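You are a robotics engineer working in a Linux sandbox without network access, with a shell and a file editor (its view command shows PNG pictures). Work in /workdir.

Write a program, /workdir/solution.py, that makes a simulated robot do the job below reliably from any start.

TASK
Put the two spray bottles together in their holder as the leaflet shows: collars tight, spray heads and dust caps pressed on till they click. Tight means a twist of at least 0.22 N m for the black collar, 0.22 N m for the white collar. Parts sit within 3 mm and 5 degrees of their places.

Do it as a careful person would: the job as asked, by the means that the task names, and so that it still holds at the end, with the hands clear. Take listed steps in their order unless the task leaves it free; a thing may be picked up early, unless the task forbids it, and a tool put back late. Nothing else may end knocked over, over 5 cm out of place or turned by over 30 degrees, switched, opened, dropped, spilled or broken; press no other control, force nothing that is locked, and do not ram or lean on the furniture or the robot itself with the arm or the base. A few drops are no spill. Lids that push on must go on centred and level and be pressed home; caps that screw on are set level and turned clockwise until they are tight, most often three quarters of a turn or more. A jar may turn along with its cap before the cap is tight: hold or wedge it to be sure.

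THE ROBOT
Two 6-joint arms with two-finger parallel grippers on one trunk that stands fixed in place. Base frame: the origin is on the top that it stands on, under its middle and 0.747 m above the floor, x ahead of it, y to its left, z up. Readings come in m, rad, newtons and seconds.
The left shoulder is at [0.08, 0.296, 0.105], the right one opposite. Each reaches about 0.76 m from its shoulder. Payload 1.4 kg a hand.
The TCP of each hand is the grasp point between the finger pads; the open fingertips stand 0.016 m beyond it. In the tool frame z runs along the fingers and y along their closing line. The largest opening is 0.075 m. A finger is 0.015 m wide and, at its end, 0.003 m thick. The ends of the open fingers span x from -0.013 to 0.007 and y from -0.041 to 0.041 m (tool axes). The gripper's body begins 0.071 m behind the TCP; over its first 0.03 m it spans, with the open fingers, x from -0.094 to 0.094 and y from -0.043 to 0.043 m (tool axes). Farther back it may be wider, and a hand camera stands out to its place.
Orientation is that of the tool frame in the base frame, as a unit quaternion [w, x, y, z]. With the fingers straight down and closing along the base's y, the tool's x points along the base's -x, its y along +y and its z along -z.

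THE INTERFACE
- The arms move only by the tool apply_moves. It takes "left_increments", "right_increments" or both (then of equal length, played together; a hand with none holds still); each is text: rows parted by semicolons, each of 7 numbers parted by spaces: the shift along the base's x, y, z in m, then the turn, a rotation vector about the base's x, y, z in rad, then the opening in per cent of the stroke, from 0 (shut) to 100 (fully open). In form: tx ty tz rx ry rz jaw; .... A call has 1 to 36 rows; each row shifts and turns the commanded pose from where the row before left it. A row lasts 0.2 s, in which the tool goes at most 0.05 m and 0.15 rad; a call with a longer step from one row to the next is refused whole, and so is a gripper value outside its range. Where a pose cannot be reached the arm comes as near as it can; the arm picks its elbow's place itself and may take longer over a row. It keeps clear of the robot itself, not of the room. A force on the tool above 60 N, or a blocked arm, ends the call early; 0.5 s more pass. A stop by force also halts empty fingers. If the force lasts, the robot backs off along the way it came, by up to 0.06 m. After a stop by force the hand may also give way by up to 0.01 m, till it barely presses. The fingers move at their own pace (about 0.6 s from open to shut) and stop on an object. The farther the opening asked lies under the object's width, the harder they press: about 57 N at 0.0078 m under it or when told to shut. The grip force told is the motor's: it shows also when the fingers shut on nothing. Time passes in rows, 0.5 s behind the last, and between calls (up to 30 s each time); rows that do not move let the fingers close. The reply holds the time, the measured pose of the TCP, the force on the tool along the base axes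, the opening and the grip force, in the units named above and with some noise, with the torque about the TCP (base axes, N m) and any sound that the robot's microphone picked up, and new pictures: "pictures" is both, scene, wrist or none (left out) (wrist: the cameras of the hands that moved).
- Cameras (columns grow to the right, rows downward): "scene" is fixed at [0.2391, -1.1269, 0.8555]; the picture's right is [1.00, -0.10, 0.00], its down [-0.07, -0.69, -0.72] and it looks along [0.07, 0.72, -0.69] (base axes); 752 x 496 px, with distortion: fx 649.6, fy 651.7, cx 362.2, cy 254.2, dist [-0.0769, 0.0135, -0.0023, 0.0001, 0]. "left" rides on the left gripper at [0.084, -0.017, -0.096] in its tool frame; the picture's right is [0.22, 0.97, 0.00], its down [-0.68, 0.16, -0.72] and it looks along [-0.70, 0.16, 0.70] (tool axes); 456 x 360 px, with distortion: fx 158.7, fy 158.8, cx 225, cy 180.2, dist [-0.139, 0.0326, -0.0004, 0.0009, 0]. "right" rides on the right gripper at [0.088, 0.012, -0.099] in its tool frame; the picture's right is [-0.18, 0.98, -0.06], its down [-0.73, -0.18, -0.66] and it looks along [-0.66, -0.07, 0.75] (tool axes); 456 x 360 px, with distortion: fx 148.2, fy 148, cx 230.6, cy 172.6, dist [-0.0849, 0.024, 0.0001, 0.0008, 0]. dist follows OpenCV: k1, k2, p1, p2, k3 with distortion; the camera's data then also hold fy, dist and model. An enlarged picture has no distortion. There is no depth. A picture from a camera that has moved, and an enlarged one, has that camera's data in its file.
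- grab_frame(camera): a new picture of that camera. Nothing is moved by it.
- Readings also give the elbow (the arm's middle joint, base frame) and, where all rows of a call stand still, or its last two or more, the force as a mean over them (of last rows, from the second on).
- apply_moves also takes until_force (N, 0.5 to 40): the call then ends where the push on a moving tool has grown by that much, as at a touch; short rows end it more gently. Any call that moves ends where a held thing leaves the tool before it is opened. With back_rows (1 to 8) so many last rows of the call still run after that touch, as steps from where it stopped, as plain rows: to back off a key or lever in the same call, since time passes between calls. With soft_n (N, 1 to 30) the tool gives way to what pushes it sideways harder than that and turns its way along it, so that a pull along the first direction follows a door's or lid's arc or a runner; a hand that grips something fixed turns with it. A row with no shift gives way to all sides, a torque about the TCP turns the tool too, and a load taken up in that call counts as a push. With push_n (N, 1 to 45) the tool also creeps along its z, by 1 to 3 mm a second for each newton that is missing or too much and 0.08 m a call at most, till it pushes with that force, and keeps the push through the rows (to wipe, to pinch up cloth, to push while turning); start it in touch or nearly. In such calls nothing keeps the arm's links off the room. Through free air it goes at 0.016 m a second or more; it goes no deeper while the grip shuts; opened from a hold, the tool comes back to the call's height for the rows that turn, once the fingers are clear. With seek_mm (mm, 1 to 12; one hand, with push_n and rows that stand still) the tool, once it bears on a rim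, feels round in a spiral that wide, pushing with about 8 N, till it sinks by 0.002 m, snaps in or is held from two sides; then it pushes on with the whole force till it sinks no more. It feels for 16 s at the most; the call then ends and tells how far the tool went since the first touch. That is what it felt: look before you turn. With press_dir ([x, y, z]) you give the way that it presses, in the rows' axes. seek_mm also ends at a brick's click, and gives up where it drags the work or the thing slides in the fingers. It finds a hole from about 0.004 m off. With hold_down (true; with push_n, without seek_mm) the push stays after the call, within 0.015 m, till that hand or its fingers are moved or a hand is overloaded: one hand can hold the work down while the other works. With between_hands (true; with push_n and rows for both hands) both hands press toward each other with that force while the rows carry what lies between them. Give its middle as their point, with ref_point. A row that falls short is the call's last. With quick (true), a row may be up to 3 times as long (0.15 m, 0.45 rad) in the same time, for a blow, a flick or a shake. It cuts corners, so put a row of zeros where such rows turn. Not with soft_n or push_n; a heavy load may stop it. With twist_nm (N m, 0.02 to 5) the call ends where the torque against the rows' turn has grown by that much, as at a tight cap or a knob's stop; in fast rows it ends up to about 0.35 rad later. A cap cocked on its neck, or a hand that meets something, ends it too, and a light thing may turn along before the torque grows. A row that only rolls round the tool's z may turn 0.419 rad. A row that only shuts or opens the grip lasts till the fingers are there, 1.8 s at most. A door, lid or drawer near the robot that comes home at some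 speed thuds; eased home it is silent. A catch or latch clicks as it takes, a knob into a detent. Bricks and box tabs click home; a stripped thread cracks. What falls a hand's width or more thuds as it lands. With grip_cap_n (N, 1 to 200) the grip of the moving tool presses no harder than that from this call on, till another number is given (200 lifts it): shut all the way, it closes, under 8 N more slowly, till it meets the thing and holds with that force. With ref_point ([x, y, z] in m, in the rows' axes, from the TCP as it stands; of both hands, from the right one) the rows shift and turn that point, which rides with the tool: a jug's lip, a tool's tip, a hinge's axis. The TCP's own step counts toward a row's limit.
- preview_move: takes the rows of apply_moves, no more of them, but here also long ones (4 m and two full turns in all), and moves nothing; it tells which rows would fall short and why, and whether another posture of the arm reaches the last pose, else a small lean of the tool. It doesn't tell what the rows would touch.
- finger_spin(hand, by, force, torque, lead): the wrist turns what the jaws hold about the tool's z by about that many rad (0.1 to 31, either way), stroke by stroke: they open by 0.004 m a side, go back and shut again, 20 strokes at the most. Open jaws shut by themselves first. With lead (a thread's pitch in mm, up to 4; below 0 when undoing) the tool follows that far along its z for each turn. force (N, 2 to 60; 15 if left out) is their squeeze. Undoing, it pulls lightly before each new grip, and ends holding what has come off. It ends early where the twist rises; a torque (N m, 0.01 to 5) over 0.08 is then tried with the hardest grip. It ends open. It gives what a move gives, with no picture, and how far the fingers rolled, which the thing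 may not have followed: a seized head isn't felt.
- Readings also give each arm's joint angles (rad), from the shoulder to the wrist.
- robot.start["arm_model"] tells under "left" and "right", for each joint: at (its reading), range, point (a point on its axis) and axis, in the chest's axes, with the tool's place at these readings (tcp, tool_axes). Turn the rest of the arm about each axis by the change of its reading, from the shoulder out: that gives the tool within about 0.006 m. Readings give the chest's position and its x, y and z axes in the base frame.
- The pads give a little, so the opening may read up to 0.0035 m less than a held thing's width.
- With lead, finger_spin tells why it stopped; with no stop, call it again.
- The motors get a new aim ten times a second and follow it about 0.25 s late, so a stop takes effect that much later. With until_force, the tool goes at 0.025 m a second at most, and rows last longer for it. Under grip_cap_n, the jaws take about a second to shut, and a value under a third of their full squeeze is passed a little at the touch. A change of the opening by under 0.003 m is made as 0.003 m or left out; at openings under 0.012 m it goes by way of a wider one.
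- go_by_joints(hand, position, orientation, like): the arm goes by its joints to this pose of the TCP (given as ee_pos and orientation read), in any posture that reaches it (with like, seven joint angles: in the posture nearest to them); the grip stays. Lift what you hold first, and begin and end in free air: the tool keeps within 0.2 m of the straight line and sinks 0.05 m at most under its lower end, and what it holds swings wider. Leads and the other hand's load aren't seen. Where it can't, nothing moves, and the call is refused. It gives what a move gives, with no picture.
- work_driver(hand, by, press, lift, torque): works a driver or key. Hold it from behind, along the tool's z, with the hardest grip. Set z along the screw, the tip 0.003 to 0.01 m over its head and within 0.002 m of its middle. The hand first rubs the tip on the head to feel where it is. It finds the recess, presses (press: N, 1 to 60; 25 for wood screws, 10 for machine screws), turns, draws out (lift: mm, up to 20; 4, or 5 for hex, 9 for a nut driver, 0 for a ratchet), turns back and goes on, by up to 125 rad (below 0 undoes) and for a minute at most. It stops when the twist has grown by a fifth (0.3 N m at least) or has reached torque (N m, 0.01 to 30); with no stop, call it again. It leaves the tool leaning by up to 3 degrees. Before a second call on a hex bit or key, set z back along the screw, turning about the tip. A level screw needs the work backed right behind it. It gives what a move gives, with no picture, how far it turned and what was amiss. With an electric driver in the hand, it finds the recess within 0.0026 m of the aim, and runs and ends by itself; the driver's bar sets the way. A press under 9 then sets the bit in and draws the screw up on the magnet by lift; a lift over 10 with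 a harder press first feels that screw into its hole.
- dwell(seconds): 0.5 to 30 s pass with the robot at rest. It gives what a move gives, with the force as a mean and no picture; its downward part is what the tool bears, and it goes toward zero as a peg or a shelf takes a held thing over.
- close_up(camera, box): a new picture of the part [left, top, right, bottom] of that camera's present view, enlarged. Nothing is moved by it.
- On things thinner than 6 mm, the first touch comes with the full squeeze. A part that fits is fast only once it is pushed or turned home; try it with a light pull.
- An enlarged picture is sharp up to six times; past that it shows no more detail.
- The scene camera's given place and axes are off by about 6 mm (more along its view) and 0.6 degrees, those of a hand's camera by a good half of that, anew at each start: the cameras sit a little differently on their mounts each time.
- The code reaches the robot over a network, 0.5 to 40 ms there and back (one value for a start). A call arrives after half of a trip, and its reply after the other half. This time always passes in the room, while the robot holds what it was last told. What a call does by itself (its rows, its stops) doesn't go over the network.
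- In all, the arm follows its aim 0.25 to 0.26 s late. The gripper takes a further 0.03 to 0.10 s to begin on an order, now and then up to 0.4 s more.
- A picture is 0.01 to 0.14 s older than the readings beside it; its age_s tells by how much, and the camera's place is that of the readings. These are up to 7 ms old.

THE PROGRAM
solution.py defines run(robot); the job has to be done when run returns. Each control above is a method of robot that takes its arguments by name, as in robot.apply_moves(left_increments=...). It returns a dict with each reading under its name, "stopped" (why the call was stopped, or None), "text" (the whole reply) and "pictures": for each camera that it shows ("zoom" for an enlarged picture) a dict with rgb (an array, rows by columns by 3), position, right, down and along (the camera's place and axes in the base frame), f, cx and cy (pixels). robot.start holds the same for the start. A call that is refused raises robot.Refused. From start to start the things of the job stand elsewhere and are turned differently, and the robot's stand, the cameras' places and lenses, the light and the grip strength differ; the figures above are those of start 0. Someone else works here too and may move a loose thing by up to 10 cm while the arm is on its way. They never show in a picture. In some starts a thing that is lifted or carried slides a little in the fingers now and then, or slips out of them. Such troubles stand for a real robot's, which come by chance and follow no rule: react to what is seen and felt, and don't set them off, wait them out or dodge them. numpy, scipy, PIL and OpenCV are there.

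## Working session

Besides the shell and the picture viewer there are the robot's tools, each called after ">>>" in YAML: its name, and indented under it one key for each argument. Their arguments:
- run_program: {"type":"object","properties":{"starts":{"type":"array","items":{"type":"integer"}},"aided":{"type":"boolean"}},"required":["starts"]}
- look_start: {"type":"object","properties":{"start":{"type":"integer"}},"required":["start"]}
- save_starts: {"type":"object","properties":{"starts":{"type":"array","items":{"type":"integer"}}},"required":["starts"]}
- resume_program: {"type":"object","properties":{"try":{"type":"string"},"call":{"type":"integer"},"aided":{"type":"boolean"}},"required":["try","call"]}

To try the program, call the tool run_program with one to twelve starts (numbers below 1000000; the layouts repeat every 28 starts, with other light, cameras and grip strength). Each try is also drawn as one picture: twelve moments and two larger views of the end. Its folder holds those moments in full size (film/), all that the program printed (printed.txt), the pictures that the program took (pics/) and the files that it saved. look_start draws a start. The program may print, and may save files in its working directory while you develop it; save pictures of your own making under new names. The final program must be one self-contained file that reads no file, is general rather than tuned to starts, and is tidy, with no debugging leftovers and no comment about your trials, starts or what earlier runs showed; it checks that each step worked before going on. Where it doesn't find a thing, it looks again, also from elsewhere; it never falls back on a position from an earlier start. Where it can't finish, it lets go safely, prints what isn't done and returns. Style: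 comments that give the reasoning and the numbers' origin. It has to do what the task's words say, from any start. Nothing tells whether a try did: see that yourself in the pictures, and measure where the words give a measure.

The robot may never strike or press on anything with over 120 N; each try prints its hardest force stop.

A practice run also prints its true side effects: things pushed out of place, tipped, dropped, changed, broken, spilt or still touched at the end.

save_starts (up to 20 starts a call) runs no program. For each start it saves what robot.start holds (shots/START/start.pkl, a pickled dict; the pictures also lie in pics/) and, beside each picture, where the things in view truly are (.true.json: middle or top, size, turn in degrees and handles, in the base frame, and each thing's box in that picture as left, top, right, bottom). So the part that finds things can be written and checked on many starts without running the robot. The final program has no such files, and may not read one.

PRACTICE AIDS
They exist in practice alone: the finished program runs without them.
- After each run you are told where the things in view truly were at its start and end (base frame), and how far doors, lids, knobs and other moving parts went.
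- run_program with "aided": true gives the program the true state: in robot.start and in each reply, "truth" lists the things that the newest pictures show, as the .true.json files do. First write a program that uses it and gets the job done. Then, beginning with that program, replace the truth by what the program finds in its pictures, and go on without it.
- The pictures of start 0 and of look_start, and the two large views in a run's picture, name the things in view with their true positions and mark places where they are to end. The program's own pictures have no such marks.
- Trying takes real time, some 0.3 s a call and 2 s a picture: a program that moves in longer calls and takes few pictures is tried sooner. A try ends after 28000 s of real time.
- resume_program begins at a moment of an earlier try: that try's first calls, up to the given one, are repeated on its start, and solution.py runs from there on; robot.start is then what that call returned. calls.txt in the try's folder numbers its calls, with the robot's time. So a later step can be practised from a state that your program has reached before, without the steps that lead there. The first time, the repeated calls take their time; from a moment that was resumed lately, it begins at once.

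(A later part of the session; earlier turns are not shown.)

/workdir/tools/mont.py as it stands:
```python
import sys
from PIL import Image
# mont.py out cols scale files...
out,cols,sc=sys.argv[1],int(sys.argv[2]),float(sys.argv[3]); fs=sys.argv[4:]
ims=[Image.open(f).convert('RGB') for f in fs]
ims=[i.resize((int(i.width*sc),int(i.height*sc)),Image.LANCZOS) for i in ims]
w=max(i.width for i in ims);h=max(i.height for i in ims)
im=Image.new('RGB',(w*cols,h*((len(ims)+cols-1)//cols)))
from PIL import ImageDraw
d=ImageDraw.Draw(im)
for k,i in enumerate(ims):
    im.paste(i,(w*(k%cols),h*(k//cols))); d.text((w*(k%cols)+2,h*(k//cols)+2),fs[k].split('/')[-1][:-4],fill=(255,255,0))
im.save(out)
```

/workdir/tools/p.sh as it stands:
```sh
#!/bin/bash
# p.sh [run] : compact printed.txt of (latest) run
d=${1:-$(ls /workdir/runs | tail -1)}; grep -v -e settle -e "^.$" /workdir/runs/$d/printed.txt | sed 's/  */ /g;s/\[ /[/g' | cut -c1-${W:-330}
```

```bash
cd /workdir && cat src/84_grasping.py src/82_search.py
```

```text
# ---------------------------------------------------------------------------------------------
# Choosing grasps. The parts are round, so the tool may stand at any bearing about their axis, but
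# its tilt to that axis stays as it was picked. Where no one grasp suits both a part's resting
# place and its seat, the part is set down in between, and the other arm may take it on from there.
# ---------------------------------------------------------------------------------------------

# height: where on its axis a part is held. floor: how low on it the fingertips may come. width: its
# thickness there. squeeze: N. lift: how far above its seat it is clear of what it goes into or over.
Hold = namedtuple("Hold", "height floor width squeeze lift")
HOLDS = {"bottle": Hold(0.048, 0.030, 0.0436, 35, 0.026), "pump": Hold(0.0098, 0.0028, 0.0118, 20, 0.089),
         "collar": Hold(0.0072, 0.0, 0.0276, 25, 0.032), "head": Hold(0.0083, 0.0, 0.0144, 20, 0.013),
         "cap": Hold(0.019, 0.005, 0.0249, 20, 0.033)}
Grasp = namedtuple("Grasp", "tool width cost")    # tool: its pose in the part's frame
Pick = namedtuple("Pick", "arm grasp turned opening goal")
FINGERTIP = 0.016    # beyond the TCP
PADS = upright([0, 0, 0.009])    # where they touch a part, in the tool frame
BEARINGS = np.arange(0, 360, 10) * DEG
SPINS = upright([0, 0, 0], BEARINGS)
HOP_COST = 1.0       # for each pick
FAR_ARM_COST = 3.0   # for the arm that stands farther from the holder


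def grasps_of(part, scale):
    """All grasps of a part, as one Grasp of arrays. Deep ones from straight above, across the axis, cost least."""
    hold, shape, found = HOLDS[part.kind], part.shape, []
    for past, cost in ((0.008, 0), (0.0055, 0.15), (0.0035, 0.6)):    # how far the fingertips reach past the axis
        for tilt in np.arange(-175, 181, 5) * DEG:
            R, height = about(1, -tilt) @ FINGERS_DOWN, hold.height + 0.0022 * math.cos(tilt)
            if height - past * math.cos(tilt) - 0.0065 * abs(math.sin(tilt)) > hold.floor:    # the tips are 13 mm wide
                found.append((pose(R, UP * height - R[:, 2] * (FINGERTIP - past)), hold.width, cost + 0.5 * abs(tilt)))
        if is_small(part):
            for R in about(0, [math.pi / 2, -math.pi / 2]) @ FINGERS_DOWN:    # end to end, only to shift it
                found.append((pose(R, shape.middle - R[:, 2] * (FINGERTIP - past)), shape.top / scale, cost + 1.5))
    return Grasp(*(np.array(column) for column in zip(*found)))


def lies(place):
    return bool(abs(place[2, 2]) < 0.7)


def drawn_back(arm, T, distance):
    """Tool poses moved away from the work, half along the fingers and half upward.

    Far out the tool also tips outward a little, since the arm may have no length to spare.
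    """
    outward = (T[..., :3, 3] - arm.links.foot) * [1, 1, 0]
    tip = np.cross(unit(outward), UP) * (1.5 * distance * (norm(outward) > 0.3))[..., None]
    return pose(rot(tip) @ T[..., :3, :3], T[..., :3, 3] + distance * unit(UP - T[..., :3, 2]))


class Grasping(Search):
    held = None     # the part in the worker's hand
    grip = None     # its pose in the tool frame
    width = None    # its thickness between the pads
    landing = None  # the tool's pose when that part met its seat, for as long as it may have caught there

    def standoff(self, part):
        """From how far the fingers come at a part, so that they start clear of it."""
        height = (inverse(self.grip) @ PADS)[2, 3] if part is self.held else HOLDS[part.kind].height
        return part.shape.top - height + 0.022

    def awkwardness(self, arm, part, tools, opening, lift, care):
        """A cost for each tool pose and the way to and from it; infinite where the arm cannot do that.

        lift: how far the tool must be able to go straight up. care: 1 for the full margins.
        """
        # The fingers come from above, and a part on the table leaves no room for one finger much below the other.
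        cost = np.where((np.abs(tools[:, 2, 1]) < 0.55) & (tools[:, 2, 2] < 0.05), 8 * tools[:, 2, 1] ** 2, np.inf)
        ignore = [part] + [self.worker] * (arm is not self.worker)    # the worker would make room first
        for station in range(3 if lift else 2):
            left = np.flatnonzero(np.isfinite(cost))
            if not len(left):
                break
            T = tools[left]
            q = arm.calibration.joints([T, drawn_back(arm, T, self.standoff(part)), shifted(T, UP * lift)][station])
            slack = arm.slack(q)
            cost[left] += np.where(slack > 0.04 * care, np.maximum(0.25 - slack, 0), np.inf)
            left, q = left[slack > 0.04 * care], q[slack > 0.04 * care]
            gaps = arm.ball_gaps(q, opening, ignore=ignore)
            gaps[:, FINGERTIPS] += 0.0025    # they have to come close to what the part rests on
            strain = 0.04 * np.abs(q[:, 5]) + 0.15 * (q[:, 4] - math.pi / 2) ** 2 + 12 * norm(np.maximum(0.015 - gaps, 0))
            cost[left] += np.where(gaps.min(-1) > 0.004 * care, strain, np.inf)
        return cost

    def options(self, arm, part, grasps, place, play=0.011, lift=0.0, twist=0, care=1.0, spins=SPINS):
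        """For each grasp of a part at that place: the least cost, and the place as turned about its axis for it.

        play: by how much the jaws are wider than the part. twist: by how many steps of bearing the tool
        must be able to turn clockwise from there.
        """
        turned = place @ spins
        tools, cost = turned @ grasps.tool[:, None], np.zeros((len(grasps.tool), len(spins)))
        for width in np.unique(grasps.width):
            rows = grasps.width == width
            cost[rows] = self.awkwardness(arm, part, tools[rows].reshape(-1, 4, 4), width + play, lift, care).reshape(-1, len(spins))
        cost = np.mean([np.roll(cost, step, 1) for step in range(twist + 1)], 0)
        return cost.min(1), turned[cost.argmin(1)]

    def ways_to_pick(self, arm, part, grasps):
        """For each grasp: its cost, the part's pose once the jaws have shut, and their play before."""
        centre, lift = carry(part.pose, UP * HOLDS[part.kind].height), HOLDS[part.kind].lift * self.sunk(part)
        # Where room is short the jaws open less, or meet a small lying part askew: it swivels as they close.
        skews = np.array([0, 0] + [-10, 10, -20, 20] * (lies(part.pose) and is_small(part))) * DEG
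        plays = np.append(0.012, 0.006 + 0.02 * np.abs(skews[1:]))
        places = upright(centre, skews) @ shifted(part.pose, -centre)
        costs, turned = (np.array(c) for c in zip(*[self.options(arm, part, grasps, place, play, lift)
                                                    for place, play in zip(places, plays)]))
        costs[1:] += 0.5 + 4 * np.abs(skews[1:, None])
        best = costs.argmin(0)
        return costs.min(0), turned[best, np.arange(len(best))], plays[best]

    def sunk(self, part):
        """Whether a part stands in or over something, so that it has to come off straight up."""
        return not lies(part.pose) and part.pose[2, 2] > 0 and part.pose[2, 3] > 0.005

    def free_places(self, part, count, lean):
        """Poses in which the part could be let go, leaning by up to that much, from which it drops onto a face."""
        # Between things that stand on the table there is table.
        corners = np.array(self.on_table + [self.holder.middle] + [arm.links.foot for arm in self.room.arms] * 2) * [1, 1, 0]
        spots = self.random.dirichlet(np.full(len(corners), 0.15), 600) @ corners
        gaps = self.room.gaps(spots + UP * 0.005, [part, *self.room.arms])
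        spots = spots[np.argsort(-np.minimum(gaps, 0.07), kind="stable")[:count]]
        faces = ALL_FACES[part.kind][:2] + ["side"]
        return [self.random.choice(resting_poses(part.shape, spot, faces[n % len(faces)], self.random.uniform(-0.7, 1) * lean))
                for n, spot in enumerate(spots)]

    def plan(self, part, seat, twist=0):
        """The next pick on a part's way to its seat. Its goal is a place to set it down, or None for the seat.

        Returns None if the fingers cannot get round the part where it is.
        """
        grasps, arms, places = grasps_of(part, self.scale), self.arms_by_distance(self.holder.middle), []
        picks = [self.ways_to_pick(arm, part, grasps) for arm in arms]
        if not np.isfinite([pick[0] for pick in picks]).any():
            return None
        # By place (where it is, its seat, then free places), arm and grasp.
        costs = [[pick[0] for pick in picks],
                 [self.options(arm, part, grasps, seat, lift=HOLDS[part.kind].lift, twist=twist)[0] for arm in arms]]
        extra = HOP_COST + grasps.cost + [[0], [FAR_ARM_COST]]
        for more, lean, good_enough in ((0, 0, 4), (18, 0, 7), (24, 0, np.inf), (48, 0.4, np.inf)):
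            for place in self.free_places(part, more, lean):
                places.append(place)
                costs.append([self.options(arm, part, grasps, place, care=1.2, spins=SPINS[::3])[0] for arm in arms])
            table = np.array(costs)
            hops = np.array([(row + table + extra).min((1, 2)) for row in table])
            onward = np.where(np.arange(len(hops)) == 1, 0, np.inf)
            for _ in range(3):
                onward = np.minimum(onward, (hops + onward).min(1))
            goal = (hops[0] + onward).argmin()
            if (hops[0] + onward)[goal] < good_enough:
                who, how = np.unravel_index((table[0] + table[goal] + extra).argmin(), extra.shape)
                grasp = Grasp(*(column[how] for column in grasps))
                trace("plan " + part.name, arms[who].side, "goal", goal, "tilt %.0f" % (math.atan2(grasp.tool[0, 2], -grasp.tool[2, 2]) / DEG), "w", grasp.width,
                      "costs", np.array([table[0, who, how], table[goal, who, how], grasp.cost, onward[goal]]), "play", picks[who][2][how])
                return Pick(arms[who], grasp, inverse(part.pose) @ picks[who][1][how], grasp.width + picks[who][2][how],
                            None if goal == 1 else places[goal - 2])
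        raise Trouble(f"no grasp takes the {part.name} to its place")


# ---------------------------------------------------------------------------------------------
# The search for the loose parts.
# ---------------------------------------------------------------------------------------------

# What goes together, and in which order, by the leaflet.
KITS = [("amber bottle", "black pump", "black collar", "black head", "grey cap"),
        ("blue bottle", "white pump", "white collar", "white head", "clear cap")]
SOCKET = np.array([32.7, 0, 8]) * MM    # its floor, from the holder's middle on the table
RACK_HOLE = 29 * MM                     # from the rack's middle
USUAL_FACES = {"bottle": ["up"], "pump": [], "collar": ["up"], "head": ["up"], "cap": ["side"]}
ALL_FACES = {"bottle": ["up", "side"], "pump": ["side"], "collar": ["up", "down", "side"],
             "head": ["up", "down", "side"], "cap": ["side", "up", "down"]}
LEAST_SCORE = {"bottle": 0.38, "pump": 0.4, "collar": 0.43, "head": 0.5, "cap": 0.4, "rack": 0.55}


def is_small(part):
    return part.kind in ("collar", "head", "cap")


class Kit(dict):
    """The five parts of one spray bottle, by kind."""

    socket = None    # where the bottle's bottom belongs
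    turned = 0.0     # how far the collar has been screwed on (rad)

    def lies_under(self, place):
        return place is not None and norm((place[:3, 3] - self.socket)[:2]) < 0.015


class Search(Survey):
    def take_stock(self):
        self.kits = [Kit({name.split()[1]: self.add(name) for name in names}) for names in KITS]
        self.rack, self.mistakes, self.on_table = self.add("rack"), [], []
        self.missing = [self.rack] + [part for kit in self.kits for part in kit.values()]
        # The blue label is on the right as one faces the leaflet; that decides if no picture shows the labels.
        end = blue_end(self.holder_pictures) or np.sign(carry(inverse(self.holder.pose), self.leaflet.middle)[1])
        for kit, side in zip(self.kits, (-end, end)):
            kit.socket = carry(self.holder.pose, SOCKET * [side, 1, 1] * self.scale)
        for thing in self.missing:
            thing.last_seen = self.holder.middle
        with suppress(Trouble):    # what is not found now is sought again when its turn comes
            self.search(list(self.missing), self.holder.middle, 0.25, USUAL_FACES)

    def found(self, thing, place):
        for kit in self.kits:
            for part in kit.values():
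                if part.pose is not None and part.shape.distance(carry(inverse(part.pose) @ place, thing.shape.middle)) < 0.002:
                    self.lose(part)    # two things cannot be in one place; the later sighting counts
        thing.pose = place
        self.missing.remove(thing)
        self.room.widen(thing.middle, 0.06)
        self.on_table.append(thing.middle)
        trace("found", thing.name, thing.middle * 1e3, place[:3, 2], tru(thing.name))

    def lose(self, thing):
        """Strike a thing off the map, with the pumps in it if it is the rack."""
        lost = [part for part in self.room.placed() if part is thing or thing is self.rack and self.in_rack(part)]
        for part in lost:
            part.last_seen, part.pose = part.middle, None
        self.missing += lost

    def kit_of(self, part):
        return next(kit for kit in self.kits if part in kit.values())

    def in_rack(self, part):
        return part.kind == "pump" and self.rack.pose is not None and norm(part.middle - self.rack.middle) < 0.045

    def coloured_like(self, picture, kind, place, blockers):
        """Which of the two parts of that kind has the colour seen at that place on the table; None if neither."""
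        number = kit_number(kind, tone(picture, self.shapes["turret" if kind == "pump" else kind], place, blockers))
        return None if number is None else self.kits[number][kind]

    def readings(self, picture, spot, size, parts, faces, blockers):
        """As which of the parts, or their fellows in the other kit, a spot can be read: (merit, part, fit) for each way."""
        for shape, kind in {part.shape: part.kind for part in parts}.items():
            for face in faces.get(kind, ()):
                reach = 0.012 + 0.3 * size + 0.2 * (shape.top - shape.bottom)
                fit = fit_resting(picture, shape, resting_poses(shape, spot, face), blockers, reach, 0.003, 2)
                if fit and fit.score > LEAST_SCORE[kind] and fit.share > 0.75 and abs(fit.x[2]) < 0.008:
                    part = self.coloured_like(picture, kind, fit.pose, blockers)
                    if part and sum(p is part and norm(at - fit.pose[:3, 3]) < 0.015 for p, at in self.mistakes) < 2:
                        # A small outline may suit a piece of a larger thing, so length counts as well.
                        yield (fit.score - 0.25) * (len(fit.support) * shape.spacing) ** 0.4, part, fit

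    def identify(self, picture, spot, size, faces, doubted):
        """If the close-up of a spot shows one of the missing parts, and suits no other part better, note it."""
        blockers = self.room.blockers(picture, doubted)
        trace_blob(self, picture, spot, size, blockers)
        found = list(self.readings(picture, spot, size, self.missing, faces, blockers))
        if any(part in self.missing for _, part, _ in found):
            kinds = {part.kind for part in self.missing}
            found += self.readings(picture, spot, size, [part for part in self.kits[0].values() if part.kind not in kinds], faces, blockers)
            _, part, fit = max(found, key=lambda reading: reading[0])
            trace("is " + part.name, fit)
            if part in self.missing:
                self.found(part, fit.pose)

    def spot_rack(self, arm, picture):
        shape = self.rack.shape
        for spot in wooden_spots(picture, 0.05, self.room.blockers(picture, grow=0.004), self.holder.middle, 0.55):
            close = arm.look(around(spot, 0.065))
            blockers = self.room.blockers(picture)
            fit = close and fit_resting(close, shape, upright(spot * [1, 1, 0], np.arange(18) * math.pi / 18), blockers, 0.05, 0.003)
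            if fit and fit.score > LEAST_SCORE["rack"] and fit.share > 0.55:
                ratio = tone(close, shape, fit.pose, blockers)
                if ratio is not None and ratio[0] - ratio[2] > 0.25:
                    return self.found(self.rack, fit.pose)

    def spot_pumps(self, arm):
        shape = self.shapes["pump"]
        for end in (-1, 1):
            hole = carry(self.rack.pose, [end * RACK_HOLE * self.scale, 0, self.rack.shape.top])
            if all(norm(thing.pose[:3, 3] - hole) > 0.02 for thing in self.room.placed()):
                close = arm.look(around(hole, 0.03))
                fit = close and fit_resting(close, shape, [upright(hole)], self.room.blockers(close), 0.006)
                trace("pump", fit)
                if fit and fit.score > LEAST_SCORE["pump"] and len(fit.support) > 100:
                    ratio = tone(close, self.shapes["turret"], fit.pose, [], on_table=False)
                    pump = ratio is not None and self.kits[int(ratio.mean() > -0.8)]["pump"]
                    if pump in self.missing:
                        self.found(pump, fit.pose)

    def examine(self, arm, faces, centre, doubted):
        """Look for the missing things from where the arm's camera is, also at the places of the doubted ones."""
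        picture = arm.glance()
        if self.rack in self.missing:
            self.spot_rack(arm, picture)
        if self.rack.pose is not None and any(part.kind == "pump" for part in self.missing):
            self.spot_pumps(arm)
        spots = blobs(picture, self.room.blockers(picture, doubted, 0.002), self.holder.middle, 0.65)
        trace_spots(picture, spots, self.room.blockers(picture, grow=0.002))
        for spot, size in sorted(spots, key=lambda blob: norm(blob[0] - centre) - 5 * blob[1]):
            covered = not picture.sees(carry(inverse(picture.eye), [spot]), self.room.blockers(picture, doubted))[0]
            if not covered and any(faces.get(part.kind) for part in self.missing):
                self.identify(arm.look(around(spot, 0.025 + 0.35 * size)), spot, size, faces, doubted)
        return picture

    def search(self, wanted, centre, spread, faces):
        """Look over the table, from the centre outward and again from elsewhere, until the wanted things are found."""
        arm, room = self.worker, self.room
        span = np.arange(-0.75, 0.76, 0.025)
        cells = np.array([[x, y, 0.01] for x in span for y in span if math.hypot(x, y) < 0.75]) + arm.links.foot
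        cells = cells[(carry(inverse(self.leaflet.pose), cells)[:, 1] < 0.2) & (cells[:, 0] > -0.12)]    # the table's extent at most
        cells = cells[room.gaps(cells, room.arms) > 0.005]
        chance = 1 / (1 + (norm(cells - centre) / spread) ** 4)

        def in_sight(picture, eye):
            picture.eye, local = eye, carry(inverse(eye), cells)
            return picture.sees(local, room.blockers(picture, grow=0.004)) & (norm(local) < min(0.5, 1.6 * eye[2, 3]))

        arm.whole.masks, room.unseen = arm.masks(), TALLEST_PART
        for number in range(18):
            if not any(thing in self.missing for thing in wanted):
                break
            targets = self.random.choice(cells, 6, p=chance / chance.sum())
            q, eyes = (np.concatenate(c) for c in zip(*[[v[:12] for v in arm.viewpoints(t, 0.24, 0.42)] for t in targets]))
            arm.try_travel(q[np.argsort([-in_sight(arm.whole, eye).astype(float) @ chance for eye in eyes])])
            # What does not turn up may lie on another face, or have been taken for another part.
            doubted = [part for part in room.placed() if number >= 4 and is_small(part) and part.middle[2] < 0.03]
            picture = self.examine(arm, faces if number < 6 else ALL_FACES, centre, doubted)
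            colours = np.log(sample(picture.smooth, picture.project(carry(inverse(picture.eye), cells))) + 8)
            chance *= np.where(in_sight(picture, picture.eye), np.where(like_table(picture, colours), 0.35, 0.1), 1)
            trace("scan", number, [thing.name for thing in self.missing])
        room.unseen = 0.0
        lost = [thing.name for thing in wanted if thing in self.missing]
        if lost:
            raise Trouble("not found: " + ", ".join(lost))
```

```bash
cd /workdir && cat tools/seg.sh && ls runs | grep ^035 && python tools/sum.py 035 | sed -E 's/s{8,}/s8+/g'
```

```text
#!/bin/bash
# seg.sh run from to : log lines between call numbers, without lower/twist
W=${W:-170} /workdir/tools/p.sh $1 | awk -v a=$2 -v b=$3 '/^#/{n=substr($1,2)+0} n>=a&&n<=b' | grep -v -E "^#[0-9]+ (${X:-lower|twist}) "
035_start140
035_start141
035_start143
035_start145
035_start154
035_start164
035_start166
035_start140 s8+ B0_176(r0). B1_216(r0). P0_261(r20). P1_319(r25). C0_378(r5)..c[T0.33] B0_515. C1_540(r-20>)(r5).c <a pose is out of reach> B1_694. <a pose is out of reach> B1_716 C1_717(r5)c[T0.36] B1_789. H0_812 <no grasp takes black head to its place> H0_818(r5).!sn45 H1_871(r25).n.!sn42 K0_955(r110>)(r60)..!sn42 K1_1084(r135>) <clear cap cannot be set down as it is held> K1_1104 <clear cap cannot be set down as it is held> K1_1128s(r60).!sn42 <Both spray bottles are together.> <real 1979 cpu 235 MB 340> 

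035_start141 ss B0_87(l5). B1_125(l0). P0_159(l30). P1_219(l25). C0_284 <no grasp takes black collar to its place> C0_292(l0>)(l-30>)s8+ <not found: black collar> C0_692s8+ <not found: black collar> C0_1036s8+ <not found: black collar> C0_1432s8+ <not found: black collar> C0_1681s8+ <CAPPED> <real 2433 cpu 903 MB 341> 

035_start143 ssssss B0_139(l5). B1_181(l25). P0_222(l25). P1_286(l20). C0_343(l10)..c[T0.37] B0_520. C1_545(l10).c[T0.49] B1_727. H0_748(l10).!sn21 H1_794(l10).!sn39 K0_846(l80)...!sn39 K1_947(l55)........!sn36 <Both spray bottles are together.> <real 1767 cpu 156 MB 340> 

035_start145 ssss B0_109(r0). B1_149(r0). P0_187(r25). P1_237(r20). C0_292(r25).c[T0.45] B0_430. C1_454(r5).c[T0.39] B1_603. H0_628(r25).!sn15 H1_676(r40). <arm was stopped on its way (a row fell short)> H1_728 <white head has not clicked> H1_769!sn6 K0_789(r85>)(r55)... <grey cap has not clicked> K0_935 <grey cap has not clicked> K0_971 <grey cap has not clicked> K0_1007 <grey cap has not clicked> K0_1044 <grey cap has not clicked> K0_1081 <grey cap has not clicked> K1_1118(r60)............ <clear cap does not go in> K1_1311...m!sn36 <grey cap> <real 2196 cpu 180 MB 342> 

035_start154 ssss B0_112(r5).. B1_164(r5). P0_203(r60). P1_269(r45). C0_332(r20).c[T0.35] B0_465. C1_490(r15).c[T0.38] B1_625. H0_647(r45). <arm was stopped on its way ((right hand): arm was blocked> H0_700 <black head has not clicked> H0_717 H0_722s8+ <not found: black head> B1_970ss(r-45) <fingers have not got blue bottle> B1_1032(r-45).. H0_1091s8+ <not found: black head> H0_1305s8+ <not found: black head> H1_1524(r30).!sn12 K1_1567s(r75)...!sn45 <black head, grey cap> <real 2418 cpu 484 MB 340> 

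035_start164 s8+ B0_218(r5). B1_258(r-5). P0_295(r25). P1_354(l80)m <MOVED pump rack 406 407 [-7. 10.]> <blue bottle is not seen where it should be> P1_436.. C0_497(r0)...c[T0.35] B0_680. <a pose is out of reach> B0_705 C1_706(r0>) <no grasp takes white collar to its place> C1_750 <no grasp takes white collar to its place> C1_758 <no grasp takes white collar to its place> C1_764 <no grasp takes white collar to its place> C1_770 <no grasp takes white collar to its place> C1_776 <no grasp takes white collar to its place> H0_784(r10).!sn21 K0_832s(l80)..!sn12 <white collar, white head, clear cap> <real 1539 cpu 333 MB 341> 

035_start166 sssssss B0_154(r10). B1_196(r0). P0_238(r25). P1_296(r35). C0_362(r10).c[T0.37] B0_526. C1_550(r35).c[T0.36] B1_721.. H0_760(r5).!sn15 H1_799Ds(r35). <arm was stopped on its way ((right hand): arm was blocked> H1_876 H1_881s8+ <not found: white head> H1_1117s8+ <not found: white head> H1_1388s8+!ths8+ <not found: white head> B1_1631sss(r85>)(r-45)...... <CAPPED> <real 2656 cpu 548 MB 341> 
```

```bash
cd /workdir && X=twist tools/seg.sh 035_start154 647 740
```

```text
#647 see blue bottle [f115 s0.58 sh0.82 su0.6] [0.47 -0.17 1.24 -0.68] [445.4 -228.57 9.44]
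CHECKPOINT head0_647 647 real 1054
#649 see black head [f116 s0.74 sh1.00 su0.2] [-0.72 0.21 0.49 0.52] [f117 s0.58 sh1.00 su0.1] [-0.99 0.42 -0.21 0.26] [674.88 -136.34 -0.47]
#649 lead 0.162
#649 plan black head right goal 1 tilt 45 w 0.014 costs [0.25 0.08 0.99 0. ] play 0.012
#651 see black head [f118 s0.77 sh1.00 su1.0] [-0.33 -0.01 1.01 1.2 ] [674.55 -136.35 0.54]
#655 see black head [f119 s0.71 sh1.00 su0.4] [-0.53 -0.05 -0.39 1.85] [674.02 -136.39 0.15]
#663 held black head [f120 s0.49 sh0.49 su2.1] [-0.36 -0.02 -0.29 -0.25 77.62 0.27] w 14.000
#666 held black head [f121 s0.66 sh0.58 su2.0] [0.07 0.14 -0.57 0.05 -70.1 -0.12] w 14.000
#667 see amber bottle [f122 s0.46 sh0.83 su1.2] [-1.72 -0.36 1.2 -0.26] [379.55 -210.02 9.16]
#674 lower 10.400 [0.44 -0.52 0.66 2.84 -7.98 -5.33] [0.1 0. 0.5]
#675 lower 8.320 [-0.12 -0.51 -0.41 3.1 -3.42 -2.27] [0.3 0.3 0.5]
#676 lower 6.656 [0.35 -0.48 0.04 2. 2.81 -4.15] [0.2 -0.1 -1. ]
#677 lower 5.156 [0.21 -0.67 -1.26 1.56 5.39 -6.27] [0.5 -0.3 0.4]
#678 lower 3.656 [-0.78 -0.96 -2.26 -1.67 8.5 -2.79] [-1.6 -1.1 -0.9]
#679 lower 2.156 [-0.75 -0.71 -3.86 -3.54 10.07 -1.71] [0.2 1.4 -0.1]
#680 held black head [f123 s0.65 sh0.58 su0.5] [0.21 0.09 -0.21 -0.22 -3.08 0.17] w 14.000
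#680 LEFT black head 6.016 [0.62 0.74 6.12] [0. 0. 0.] False
#682 press 6 [-0.71 -0.22 -1.3 -0.67 3.61 -0.76] [-0.3 0. 6.7]
#683 press 9 [-1.35 -0.43 -1.89 -1.11 6.18 -1.66] [0.1 1. 9.3]
#684 press 12 [-2.7 -0.6 -3.29 -3.01 12.2 0.87] [0. 0.3 11. ]
#685 press 15 [-3.07 -0.54 -5.37 -5.38 20.81 3.28] [-0.6 0.6 12.8]
#686 press 18 [-3.45 -1. -7.46 -9.07 31.05 1.25] [-0.5 0.1 16.3]
#687 press 21 [-4.98 -1.37 -9.85 -12. 38.79 1.91] [1. 0.3 17.6]
#688 press 24 [-5.68 -0.98 -10.85 -10.56 40.96 2.77] [-1.3 0. 21.3]
#689 press 27 [-5.82 -1.48 -11.55 -13.93 42.9 3.38] [0.5 1.4 24. ]
#690 press 30 [-6.27 -1.58 -12.04 -15.02 44.58 4.66] [1. 1.1 26.4]
#691 >> apply_moves stops so far: 1 | stopped in row 2 (right hand): the arm was blocked; the commanded pose is now the measured one
black head: the arm was stopped on its way (stopped in row 2 (right hand): the arm was blocked; the commanded pose is now the measured one)
#691 TROUBLE TRUE [0.393, -0.209, 0.135] z[0.127, 0.143] yaw -60 tilt 3
#692 >> apply_moves stops so far: 1
#693 >> apply_moves stops so far: 1
#694 >> apply_moves stops so far: 1
#695 >> apply_moves stops so far: 1
#696 >> apply_moves stops so far: 1
#697 >> apply_moves stops so far: 1
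#698 >> apply_moves stops so far: 1
#699 see amber bottle [f124 s0.48 sh0.73 su0.7] [-1.5 -0.01 1.36 0.87] [378.55 -211.59 9.56]
#700 see blue bottle [f125 s0.49 sh0.40 su0.6] [-1.15 -0.07 1.25 0.13] [443.78 -228.47 9.44]
CHECKPOINT head0_700 700 real 1123
#701 see black head [f126 s0.39 sh0.94 su1.9] [8.6 3.16 3.8 -1.01] [387.15 -208.43 123.84]
#702 >> apply_moves stops so far: 1
#703 see black head [f127 s0.49 sh1.00 su2.4] [3.94 1.64 4.8 0.46] [382.49 -209.96 124.84]
#703 pressing 0.974 right [0.27 0.18 1.55 1.17 1.54 -0.08] [0.24 0.09 -0.97]
#704 >> apply_moves stops so far: 1
#705 see amber bottle [f128 s0.49 sh0.72 su1.1] [2.34 0.14 -1.08 1.81] [380.89 -211.45 8.49]
#706 >> apply_moves stops so far: 1
#707 >> apply_moves stops so far: 1
#708 >> apply_moves stops so far: 1
#709 >> apply_moves stops so far: 1
#710 >> apply_moves stops so far: 1
#711 >> apply_moves stops so far: 1
#712 >> apply_moves stops so far: 1
#712 lower 12.800 [14.2 2.66 10.63 12.82 -76.51 -0.97] [-0.3 0.5 2.5]
#713 >> apply_moves stops so far: 1
#713 lower 10.240 [14.19 2.56 10.66 8.31 -73.29 -2.52] [0.6 0.4 1.3]
#713 touch -4.425
#714 >> apply_moves stops so far: 1
black head: the black head has not clicked
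#714 TROUBLE TRUE [0.384, -0.213, 0.129] z[0.121, 0.138] yaw -63 tilt 5
#715 >> apply_moves stops so far: 1
#716 see amber bottle [f129 s0.50 sh0.70 su0.2] [1.96 0.43 -0.3 0.41] [382.01 -211.16 7.9 ]
#717 see blue bottle [f130 s0.48 sh0.66 su0.1] [0.99 -0.81 0.12 0.21] [445.92 -229.21 8.32]
CHECKPOINT head0_717 717 real 1141
#718 see black head [f131 s0.25 sh0.24 su0.1] [-0.26 -0.32 -0.14 0.06] [381.75 -211.48 118.24]
#719 >> apply_moves stops so far: 1
#720 see black head [f132 s0.31 sh1.00 su3.2] [0.09 0.78 6.47 -1.38] [382.1 -210.38 124.84]
#721 >> apply_moves stops so far: 1
#722 see black head [f133 s0.35 sh0.49 su0.5] [-1.74 -2.63 0.89 -0.32] [380.26 -213.78 119.26]
CHECKPOINT head0_722 722 real 1147
#723 >> apply_moves stops so far: 1
#724 >> apply_moves stops so far: 1
```

```bash
cd /workdir && sed -n '680,704p' runs/035_start154/calls.txt | cut -c1-330; ls runs/035_start154 | head -30; ls runs/035_start154/pics | wc -l
```

```text
680 813.8 s close_up
681 815.3 s apply_moves
682 816.2 s apply_moves
683 817.1 s apply_moves
684 818.1 s apply_moves
685 819.0 s apply_moves
686 820.0 s apply_moves
687 820.9 s apply_moves
688 821.9 s apply_moves
689 822.8 s apply_moves
690 823.7 s apply_moves
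691 825.2 s apply_moves
692 826.1 s apply_moves
693 827.3 s apply_moves
694 828.2 s apply_moves
695 829.1 s apply_moves
696 830.1 s apply_moves
697 831.2 s apply_moves
698 832.8 s apply_moves
699 832.9 s close_up
700 833.0 s close_up
701 833.2 s close_up
702 836.5 s apply_moves
703 836.5 s close_up
704 839.3 s apply_moves
blob0062.pkl
blob0063.pkl
blob0064.pkl
blob0065.pkl
blob0066.pkl
blob0067.pkl
blob0068.pkl
blob0069.pkl
blob0070.pkl
blob0071.pkl
blob0072.pkl
blob0073.pkl
blob0074.pkl
blob0075.pkl
blob0076.pkl
blob0077.pkl
blob0078.pkl
blob0079.pkl
blob0080.pkl
blob0083.pkl
blob0084.pkl
blob0085.pkl
blob0086.pkl
blob0087.pkl
blob0088.pkl
blob0089.pkl
blob0090.pkl
blob0093.pkl
blob0094.pkl
blob0095.pkl
1748
```

```bash
cd /workdir && cat tools/dev.py | head -120; ls runs/035_start154 | grep -v -E "^(blob|f[0-9])" | head -50; ls runs/035_start154 | grep -E "^f1(2|3)[0-9]"
```

```text
# ---- development harness (not in the final program)
import pickle, time, os
np.set_printoptions(precision=2,suppress=True,linewidth=220)
class _D: n=0; calls=0; truth={}; t0=time.time(); last=None; clock=0; save=True; log=[]
def _slim(self):
    d=dict(self.__dict__); d['fields']={}; d.pop('smooth',None); return d
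def _fat(self,d):
    self.__dict__.update(d); self.smooth=cv2.GaussianBlur(self.rgb.astype(np.float32),(0,0),0.8)
Picture.__getstate__=_slim; Picture.__setstate__=_fat
def _fmt(a):
    return '%.3f'%a if isinstance(a,(float,np.floating)) else str(a)
def trace(label,*args):
    out=[]
    for a in args:
        if isinstance(a,Fit):
            _D.n+=1; out.append('[f%d s%.2f sh%.2f su%.1f]'%(_D.n,a.score,a.share,a.surprise))
            if not _D.save: continue
            ims={};n=0
            for o,T in zip(a.outlines,a.poses):
                im=ims.setdefault(id(o.picture),(255*(o.picture.rgb/255.)**.7).astype(np.uint8))
                sup=getattr(a,'support',np.zeros(99999))[n:n+len(o.points)]; n+=len(o.points)
                for (u,v),s in zip(o.pixels(T),sup): cv2.circle(im,(int(u*16),int(v*16)),10,(0,255,0) if s>.25 else (255,0,0),-1,cv2.LINE_AA,4)
            for k,im in enumerate(list(ims.values())[::-1][:2]): cv2.imwrite('f%03d%s_%s.jpg'%(_D.n,'ab'[k],label.replace(' ','_')),im[...,::-1],[1,92])
        else: out.append(_fmt(a))
    print('#%d'%_D.calls,label,*out)
def trace_spots(p,spots,bl):
    im=p.rgb.copy();im[open_view(p,bl)<.99,1]//=2;_D.n+=1
    for s,z in spots:
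        u,v=p.project(carry(inverse(p.eye),s));cv2.circle(im,(int(u),int(v)),7,(255,0,0),1)
    if _D.save: cv2.imwrite('f%03d_spots.jpg'%_D.n,im[...,::-1])
class Spy:
    def __init__(self,robot):
        self._r=robot; self.start=robot.start; self.Refused=robot.Refused; self._t(robot.start)
    def _t(self,r):
        for t in r.get('truth') or []:
            o=_D.truth.get(t['name'])
            if o and t['name'].split()[-1] in('leaflet','rack') and norm(np.subtract(o['centre'],t['centre']))>.0025: print('MOVED',t['name'],o['call'],_D.calls,np.subtract(t['centre'],o['centre'])[:2]*1e3)
            _D.truth[t['name']]=dict(t,call=_D.calls)
    def __getattr__(self,n):
        if n.startswith('_'): raise AttributeError(n)
        def f(**k):
            _D.calls+=1
            if _D.calls>_D.cap or time.time()-_D.t0>3900: raise TimeoutError('CAP')
            r=getattr(self._r,n)(**k); self._t(r); _D.last=r if 'right_torque' in r else _D.last
            if n not in('close_up','grab_frame'):
                odd=[l for l in r['text'].split('\n') if not l.startswith(('clock','left_','right_','chest','left joints','right joints','head pan'))]
                if odd and n!='preview_move': print('#%d'%_D.calls,'   >>',n,' | '.join(odd)[:400])
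            return r
        return f
    def __reduce__(self): return (int,())
def truth(name):
    w=name.split();return next((t for k,t in _D.truth.items() if k.split()[-1]==w[-1] and (len(w)==1 or k.split()[0]==w[0])),None)
def tru(name):
    t=truth(name)
    return t and 'TRUE %s z%s yaw %d tilt %d'%(t['centre'],t['foot_top_z'],t['yaw'],t['tilt'])
class _P(pickle.Pickler):
    def persistent_id(self,o):
        if isinstance(o,type) and globals().get(o.__name__) is o and o.__module__==Picture.__module__: return o.__name__
class _U(pickle.Unpickler):
    def persistent_load(self,n): return globals()[n]
def dump(o,name):
    with open(name,'wb') as f: _P(f).dump(o)
def undump(f): return _U(open(f,'rb') if isinstance(f,str) else f).load()
def checkpoint(job,label):
    dump(job,'ck_%s.pkl'%label); print('CHECKPOINT',label,_D.calls,'real %.0f'%(time.time()-_D.t0))
def trace_step(job,kit,kind):
    job.holder_pictures=[];job.tries[kit[kind]]-=1;checkpoint(job,'%s%d_%d'%(kind,job.kits.index(kit),_D.calls));job.tries[kit[kind]]+=1
def restore(robot):
    import base64,io,zlib
    job=undump(io.BytesIO(zlib.decompress(base64.b64decode(_CK)))); job.robot=job.worker.robot=job.helper.robot=robot; _D.calls=_CALL
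    return job
def guarded(f):
    def run(robot):
        import traceback
        try: f(Spy(robot))
        except TimeoutError: print('CAPPED')
        except Exception: print('CRASH',traceback.format_exc())
        import resource;print('real %.0f cpu %.0f MB %d'%(time.time()-_D.t0,time.process_time(),resource.getrusage(0).ru_maxrss/1e3));print(' '*2600)
    return run
_D.blobs=[];_D.cap=1800
def trace_blob(job,picture,spot,size,blockers):
    if _D.save: dump((picture,spot,size,blockers,job.scale,_D.truth),'blob%04d.pkl'%_D.calls)
Arm.table_warmths=[];Picture.table_warmth=np.inf
calls.txt
ck_bottle0_112.pkl
ck_bottle0_465.pkl
ck_bottle1_1032.pkl
ck_bottle1_164.pkl
ck_bottle1_625.pkl
ck_bottle1_970.pkl
ck_cap1_1567.pkl
ck_collar0_332.pkl
ck_collar1_490.pkl
ck_head0_1091.pkl
ck_head0_1305.pkl
ck_head0_647.pkl
ck_head0_700.pkl
ck_head0_717.pkl
ck_head0_722.pkl
ck_head1_1524.pkl
ck_pump0_203.pkl
ck_pump1_269.pkl
film
film.png
pics
printed.txt
solution.py
f120a_held_black_head.jpg
f121a_held_black_head.jpg
f122a_see_amber_bottle.jpg
f123a_held_black_head.jpg
f124a_see_amber_bottle.jpg
f125a_see_blue_bottle.jpg
f126a_see_black_head.jpg
f127a_see_black_head.jpg
f128a_see_amber_bottle.jpg
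f129a_see_amber_bottle.jpg
f130a_see_blue_bottle.jpg
f131a_see_black_head.jpg
f132a_see_black_head.jpg
f133a_see_black_head.jpg
f134_spots.jpg
f135_spots.jpg
f136_spots.jpg
f137_spots.jpg
f138_spots.jpg
f139_spots.jpg
```

```bash
cd /workdir && R=runs/035_start154 && python tools/mont.py /tmp/m.png 3 1 $R/f123a* $R/f126a* $R/f127a* $R/f131a* $R/f132a* $R/f133a*
```

```text
(no output)
```

View /tmp/m.png

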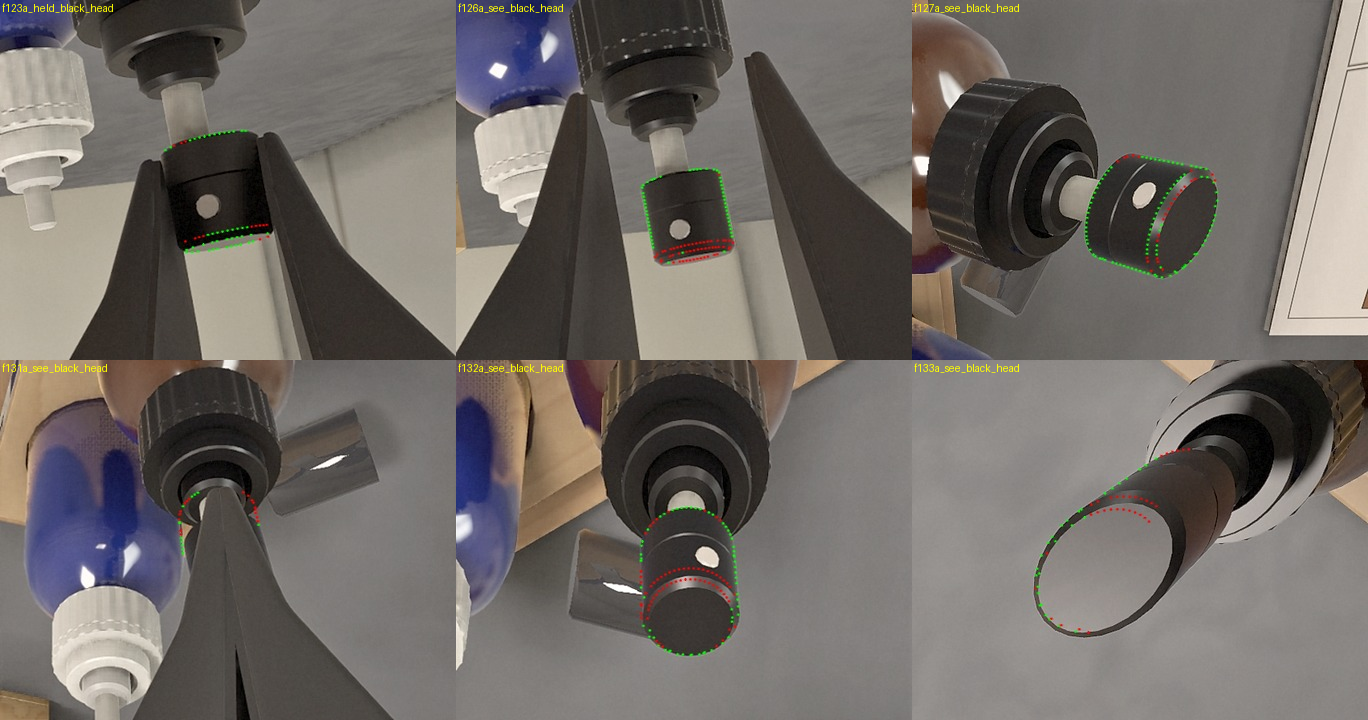

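```bash
cd /workdir && X=twist tools/seg.sh 035_start145 700 790 | grep -v "stops so far: [0-9]*$" | cut -c1-150 | head -90
```

```text
#704 lower 10.400 [0.03 -0.15 0.55 2.94 -5.58 0.29] [-0.2 0.2 0.4]
#705 lower 8.320 [0.28 -0.29 1.02 2.23 -0.97 0.18] [0.1 0.6 0. ]
#706 lower 6.656 [-0.32 0.01 -0.3 3.72 3.29 1.37] [-0.2 0.4 0.3]
#707 lower 5.156 [-1.25 0.08 -1.19 4.12 5.11 2.33] [1.4 0. 0.7]
#708 lower 3.656 [-0.66 -0.2 -2.47 -0.5 5.88 -0.98] [-0.2 0.8 0.8]
#709 lower 2.156 [-1. 0.26 -3.43 2.11 9.93 0.86] [-0.3 -0.6 1.5]
#710 lower 0.656 [-1.22 0.11 -4.86 3.14 16.14 -0.18] [-0.3 0.3 1.6]
#711 held white head [f133 s0.84 sh0.68 su0.2] [-0.06 -0.02 0.09 0.43 1.1 -0.37] w 12.900
#711 LEFT white head 5.520 [1.6 -0.2 5.6] [0. 0. 0.] False
#713 press 6 [-1.78 0.16 -0.83 1.46 8.02 0.51] [-0.1 0.5 5.2]
#714 press 9 [-2.5 0.17 -1.47 2.55 14.23 0.55] [0.5 -1.3 7. ]
#715 press 12 [-3.72 0.29 -3.8 5.97 22.65 1.44] [1. -0.5 9.4]
#716 press 15 [-5.12 -0.23 -5.21 3.7 31.34 -0.91] [1.3 0.1 12.9]
#717 press 18 [-6.03 -0.16 -5.63 7.04 31.51 3.52] [2.4 0.6 14.6]
#718 >> apply_moves right hand out of reach, approached as far as the arm can: row 1 (row 1: the arm would meet the robot's body; short by 0.014 m and
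#719 >> apply_moves stopped in row 1 (right hand): the force on the tool changed by as much as was asked; the commanded pose now lies on the row's lin
white head: the arm was stopped on its way (a row fell short)
#719 TROUBLE TRUE [0.307, -0.375, 0.121] z[0.114, 0.129] yaw 126 tilt 1
#727 see amber bottle [f134 s0.48 sh0.56 su0.2] [-0.7 0.36 0.49 -0.15] [248.34 -329.06 8.24]
#728 see blue bottle [f135 s0.46 sh0.68 su0.5] [-0.47 -0.17 1. 0.16] [292.97 -374.76 8.75]
CHECKPOINT head1_728 728 real 1280
#729 see white head [f136 s0.68 sh1.00 su2.5] [0. -0.77 5.08 -0.92] [292.97 -375.53 118.22]
#729 pressing 0.802 right [-0.32 -0.08 1.83 1.23 1.58 0.03] [0.16 -0.06 -0.98]
#731 see blue bottle [f137 s0.54 sh0.73 su0.0] [0.14 -0.44 -0.02 1.01] [293.11 -375.2 8.72]
#738 lower 12.800 [3.44 0.49 2.85 0.05 -26.12 -1.76] [0.5 -0.5 0.2]
#739 lower 10.240 [4.54 0.58 1.46 2.85 -20.36 0.67] [0.7 -0.2 1.9]
#740 lower 8.192 [4.57 0.55 -0.37 3.37 -18.42 0.26] [0.6 -1. 1.6]
#741 lower 6.554 [4.56 0.53 -1.38 3.92 -16.49 0.68] [-0.2 -0.7 4.1]
#742 lower 5.054 [4.99 0.48 -2.6 7.07 -8.98 1.76] [0.8 -0.6 3.6]
#743 lower 3.554 [4.96 0.34 -2.7 7.13 -8.97 2.81] [1.5 0. 4.6]
#744 lower 2.054 [4.95 0.08 -3.77 3.31 -6.35 0.51] [0.3 -1.1 5.6]
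#745 lower 0.554 [4.87 0.15 -4.87 3.49 -6.38 0.06] [-0.7 -0.6 6.5]
#746 lower -0.946 [4.86 0.14 -5.97 3.53 -6.37 1.26] [-0.1 -1. 7.9]
#747 lower -2.446 [4.86 0.14 -7.47 3.53 -6.37 1.26] [0.4 -0.6 9.6]
#747 touch 1.023
#748 press 6 [-1.19 -0.59 -0.57 -5.59 2.96 0.29] [0.7 -0.5 10.3]
#749 press 9 [-0.74 -0.72 -0.99 -5.82 1.04 3.49] [0.2 -1.3 11.7]
#750 press 12 [-0.98 -1.05 -1.37 -7.37 3.32 4.05] [0.7 0.6 14.4]
#751 press 15 [-1.59 -1.08 -1.69 -9.51 1.66 1.81] [0.6 0. 17.7]
#752 press 18 [-1.55 -1.41 -2.05 -8.9 5.6 4.03] [0.3 -0.8 20.9]
#753 press 21 [-2.09 -0.98 -3.31 -6.32 9.16 3.47] [0.3 -0.7 22.4]
#754 press 24 [-2.6 -1.03 -5.61 -4.4 19.07 2.45] [-0.3 -0.4 24.9]
#755 press 27 [-2.78 -0.96 -6.21 -4.42 19.05 1.5 ] [-0.4 -0.8 26.7]
#756 press 30 [-2.79 -1.12 -6.59 -2.2 20.73 4.56] [0.3 0.1 29.3]
#757 press 33 [-2.86 -1.13 -6.89 -2.38 20.75 4.4 ] [-1.4 -0.3 31.8]
#758 press 36 [-2.86 -1.57 -7.05 -3.59 24.99 4.03] [-0.3 0.4 34.3]
#759 press 39 [-2.97 -1.58 -7.35 -3.75 25.02 4.72] [0.3 -0.8 37.5]
#760 press 42 [-2.83 -1.59 -7.65 -3.59 25. 4.39] [-0.8 0.5 41.3]
#761 press 45 [-2.89 -1.57 -7.85 -3.9 25.06 6.31] [-0.5 -0.1 42.9]
#762 press 48 [-2.9 -1.33 -8.13 -1.55 26.88 9.11] [0.1 0.6 45.2]
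#763 press 51 [-3. -1.53 -8.45 -3.69 25.04 7.9 ] [-0.1 0.2 49.6]
#764 press 54 [-2.96 -1.33 -8.73 -1.51 26.89 10.77] [-1. -0.7 51.1]
white head: the white head has not clicked
#766 TROUBLE TRUE [0.303, -0.374, 0.117] z[0.109, 0.125] yaw 128 tilt 9
#768 see amber bottle [f138 s0.46 sh0.64 su0.0] [-0.93 0.04 -0.07 -0.05] [248.1 -329.38 7.67]
#769 see blue bottle [f139 s0.57 sh0.71 su0.5] [-0.14 0.25 0.95 0.23] [293.3 -374.33 8.69]
CHECKPOINT head1_769 769 real 1328
#770 see white head [f140 s0.24 sh1.00 su0.5] [-0.79 -2.03 0.92 -0.24] [292.51 -376.36 114. ]
#772 see white head [f141 s0.41 sh1.00 su1.3] [-1.59 -1.56 2.66 0.15] [291.71 -375.89 115.75]
#772 pressing 0.802 right [-0.32 -0.07 1.83 1.23 1.58 0.03] [0.16 -0.06 -0.98]
#774 see blue bottle [f142 s0.60 sh0.68 su0.0] [0.06 0.15 -0. 0.88] [293.36 -374.18 8.69]
#781 lower 12.800 [4.31 0.19 2.79 1.5 -20.23 0.14] [1.3 -0.6 0.1]
#782 lower 10.240 [4.71 -0.22 3.22 -0.78 -21.84 -0.94] [1. -0.4 -0.3]
#783 lower 8.192 [4.77 -0.03 2.09 1.4 -19.99 2.33] [0.8 -0.3 1. ]
#784 lower 6.554 [4.65 -0.03 0.58 1.73 -18.04 1.9 ] [0.3 -0.6 2.8]
#785 lower 5.054 [4.67 -0.04 -0.62 1.74 -18.04 2.26] [0.8 -0.9 3.4]
#786 lower 3.554 [4.17 -0.26 -1.7 0.14 -15.78 0.79] [0.5 0.7 3.6]
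#786 touch 1.255
#787 >> apply_moves heard: snap
#787 press 6 [-1.49 0.17 -2.05 1.14 5.85 2.34] [0.2 1.8 7. ]
CHECKPOINT cap0_789 789 real 1350
```

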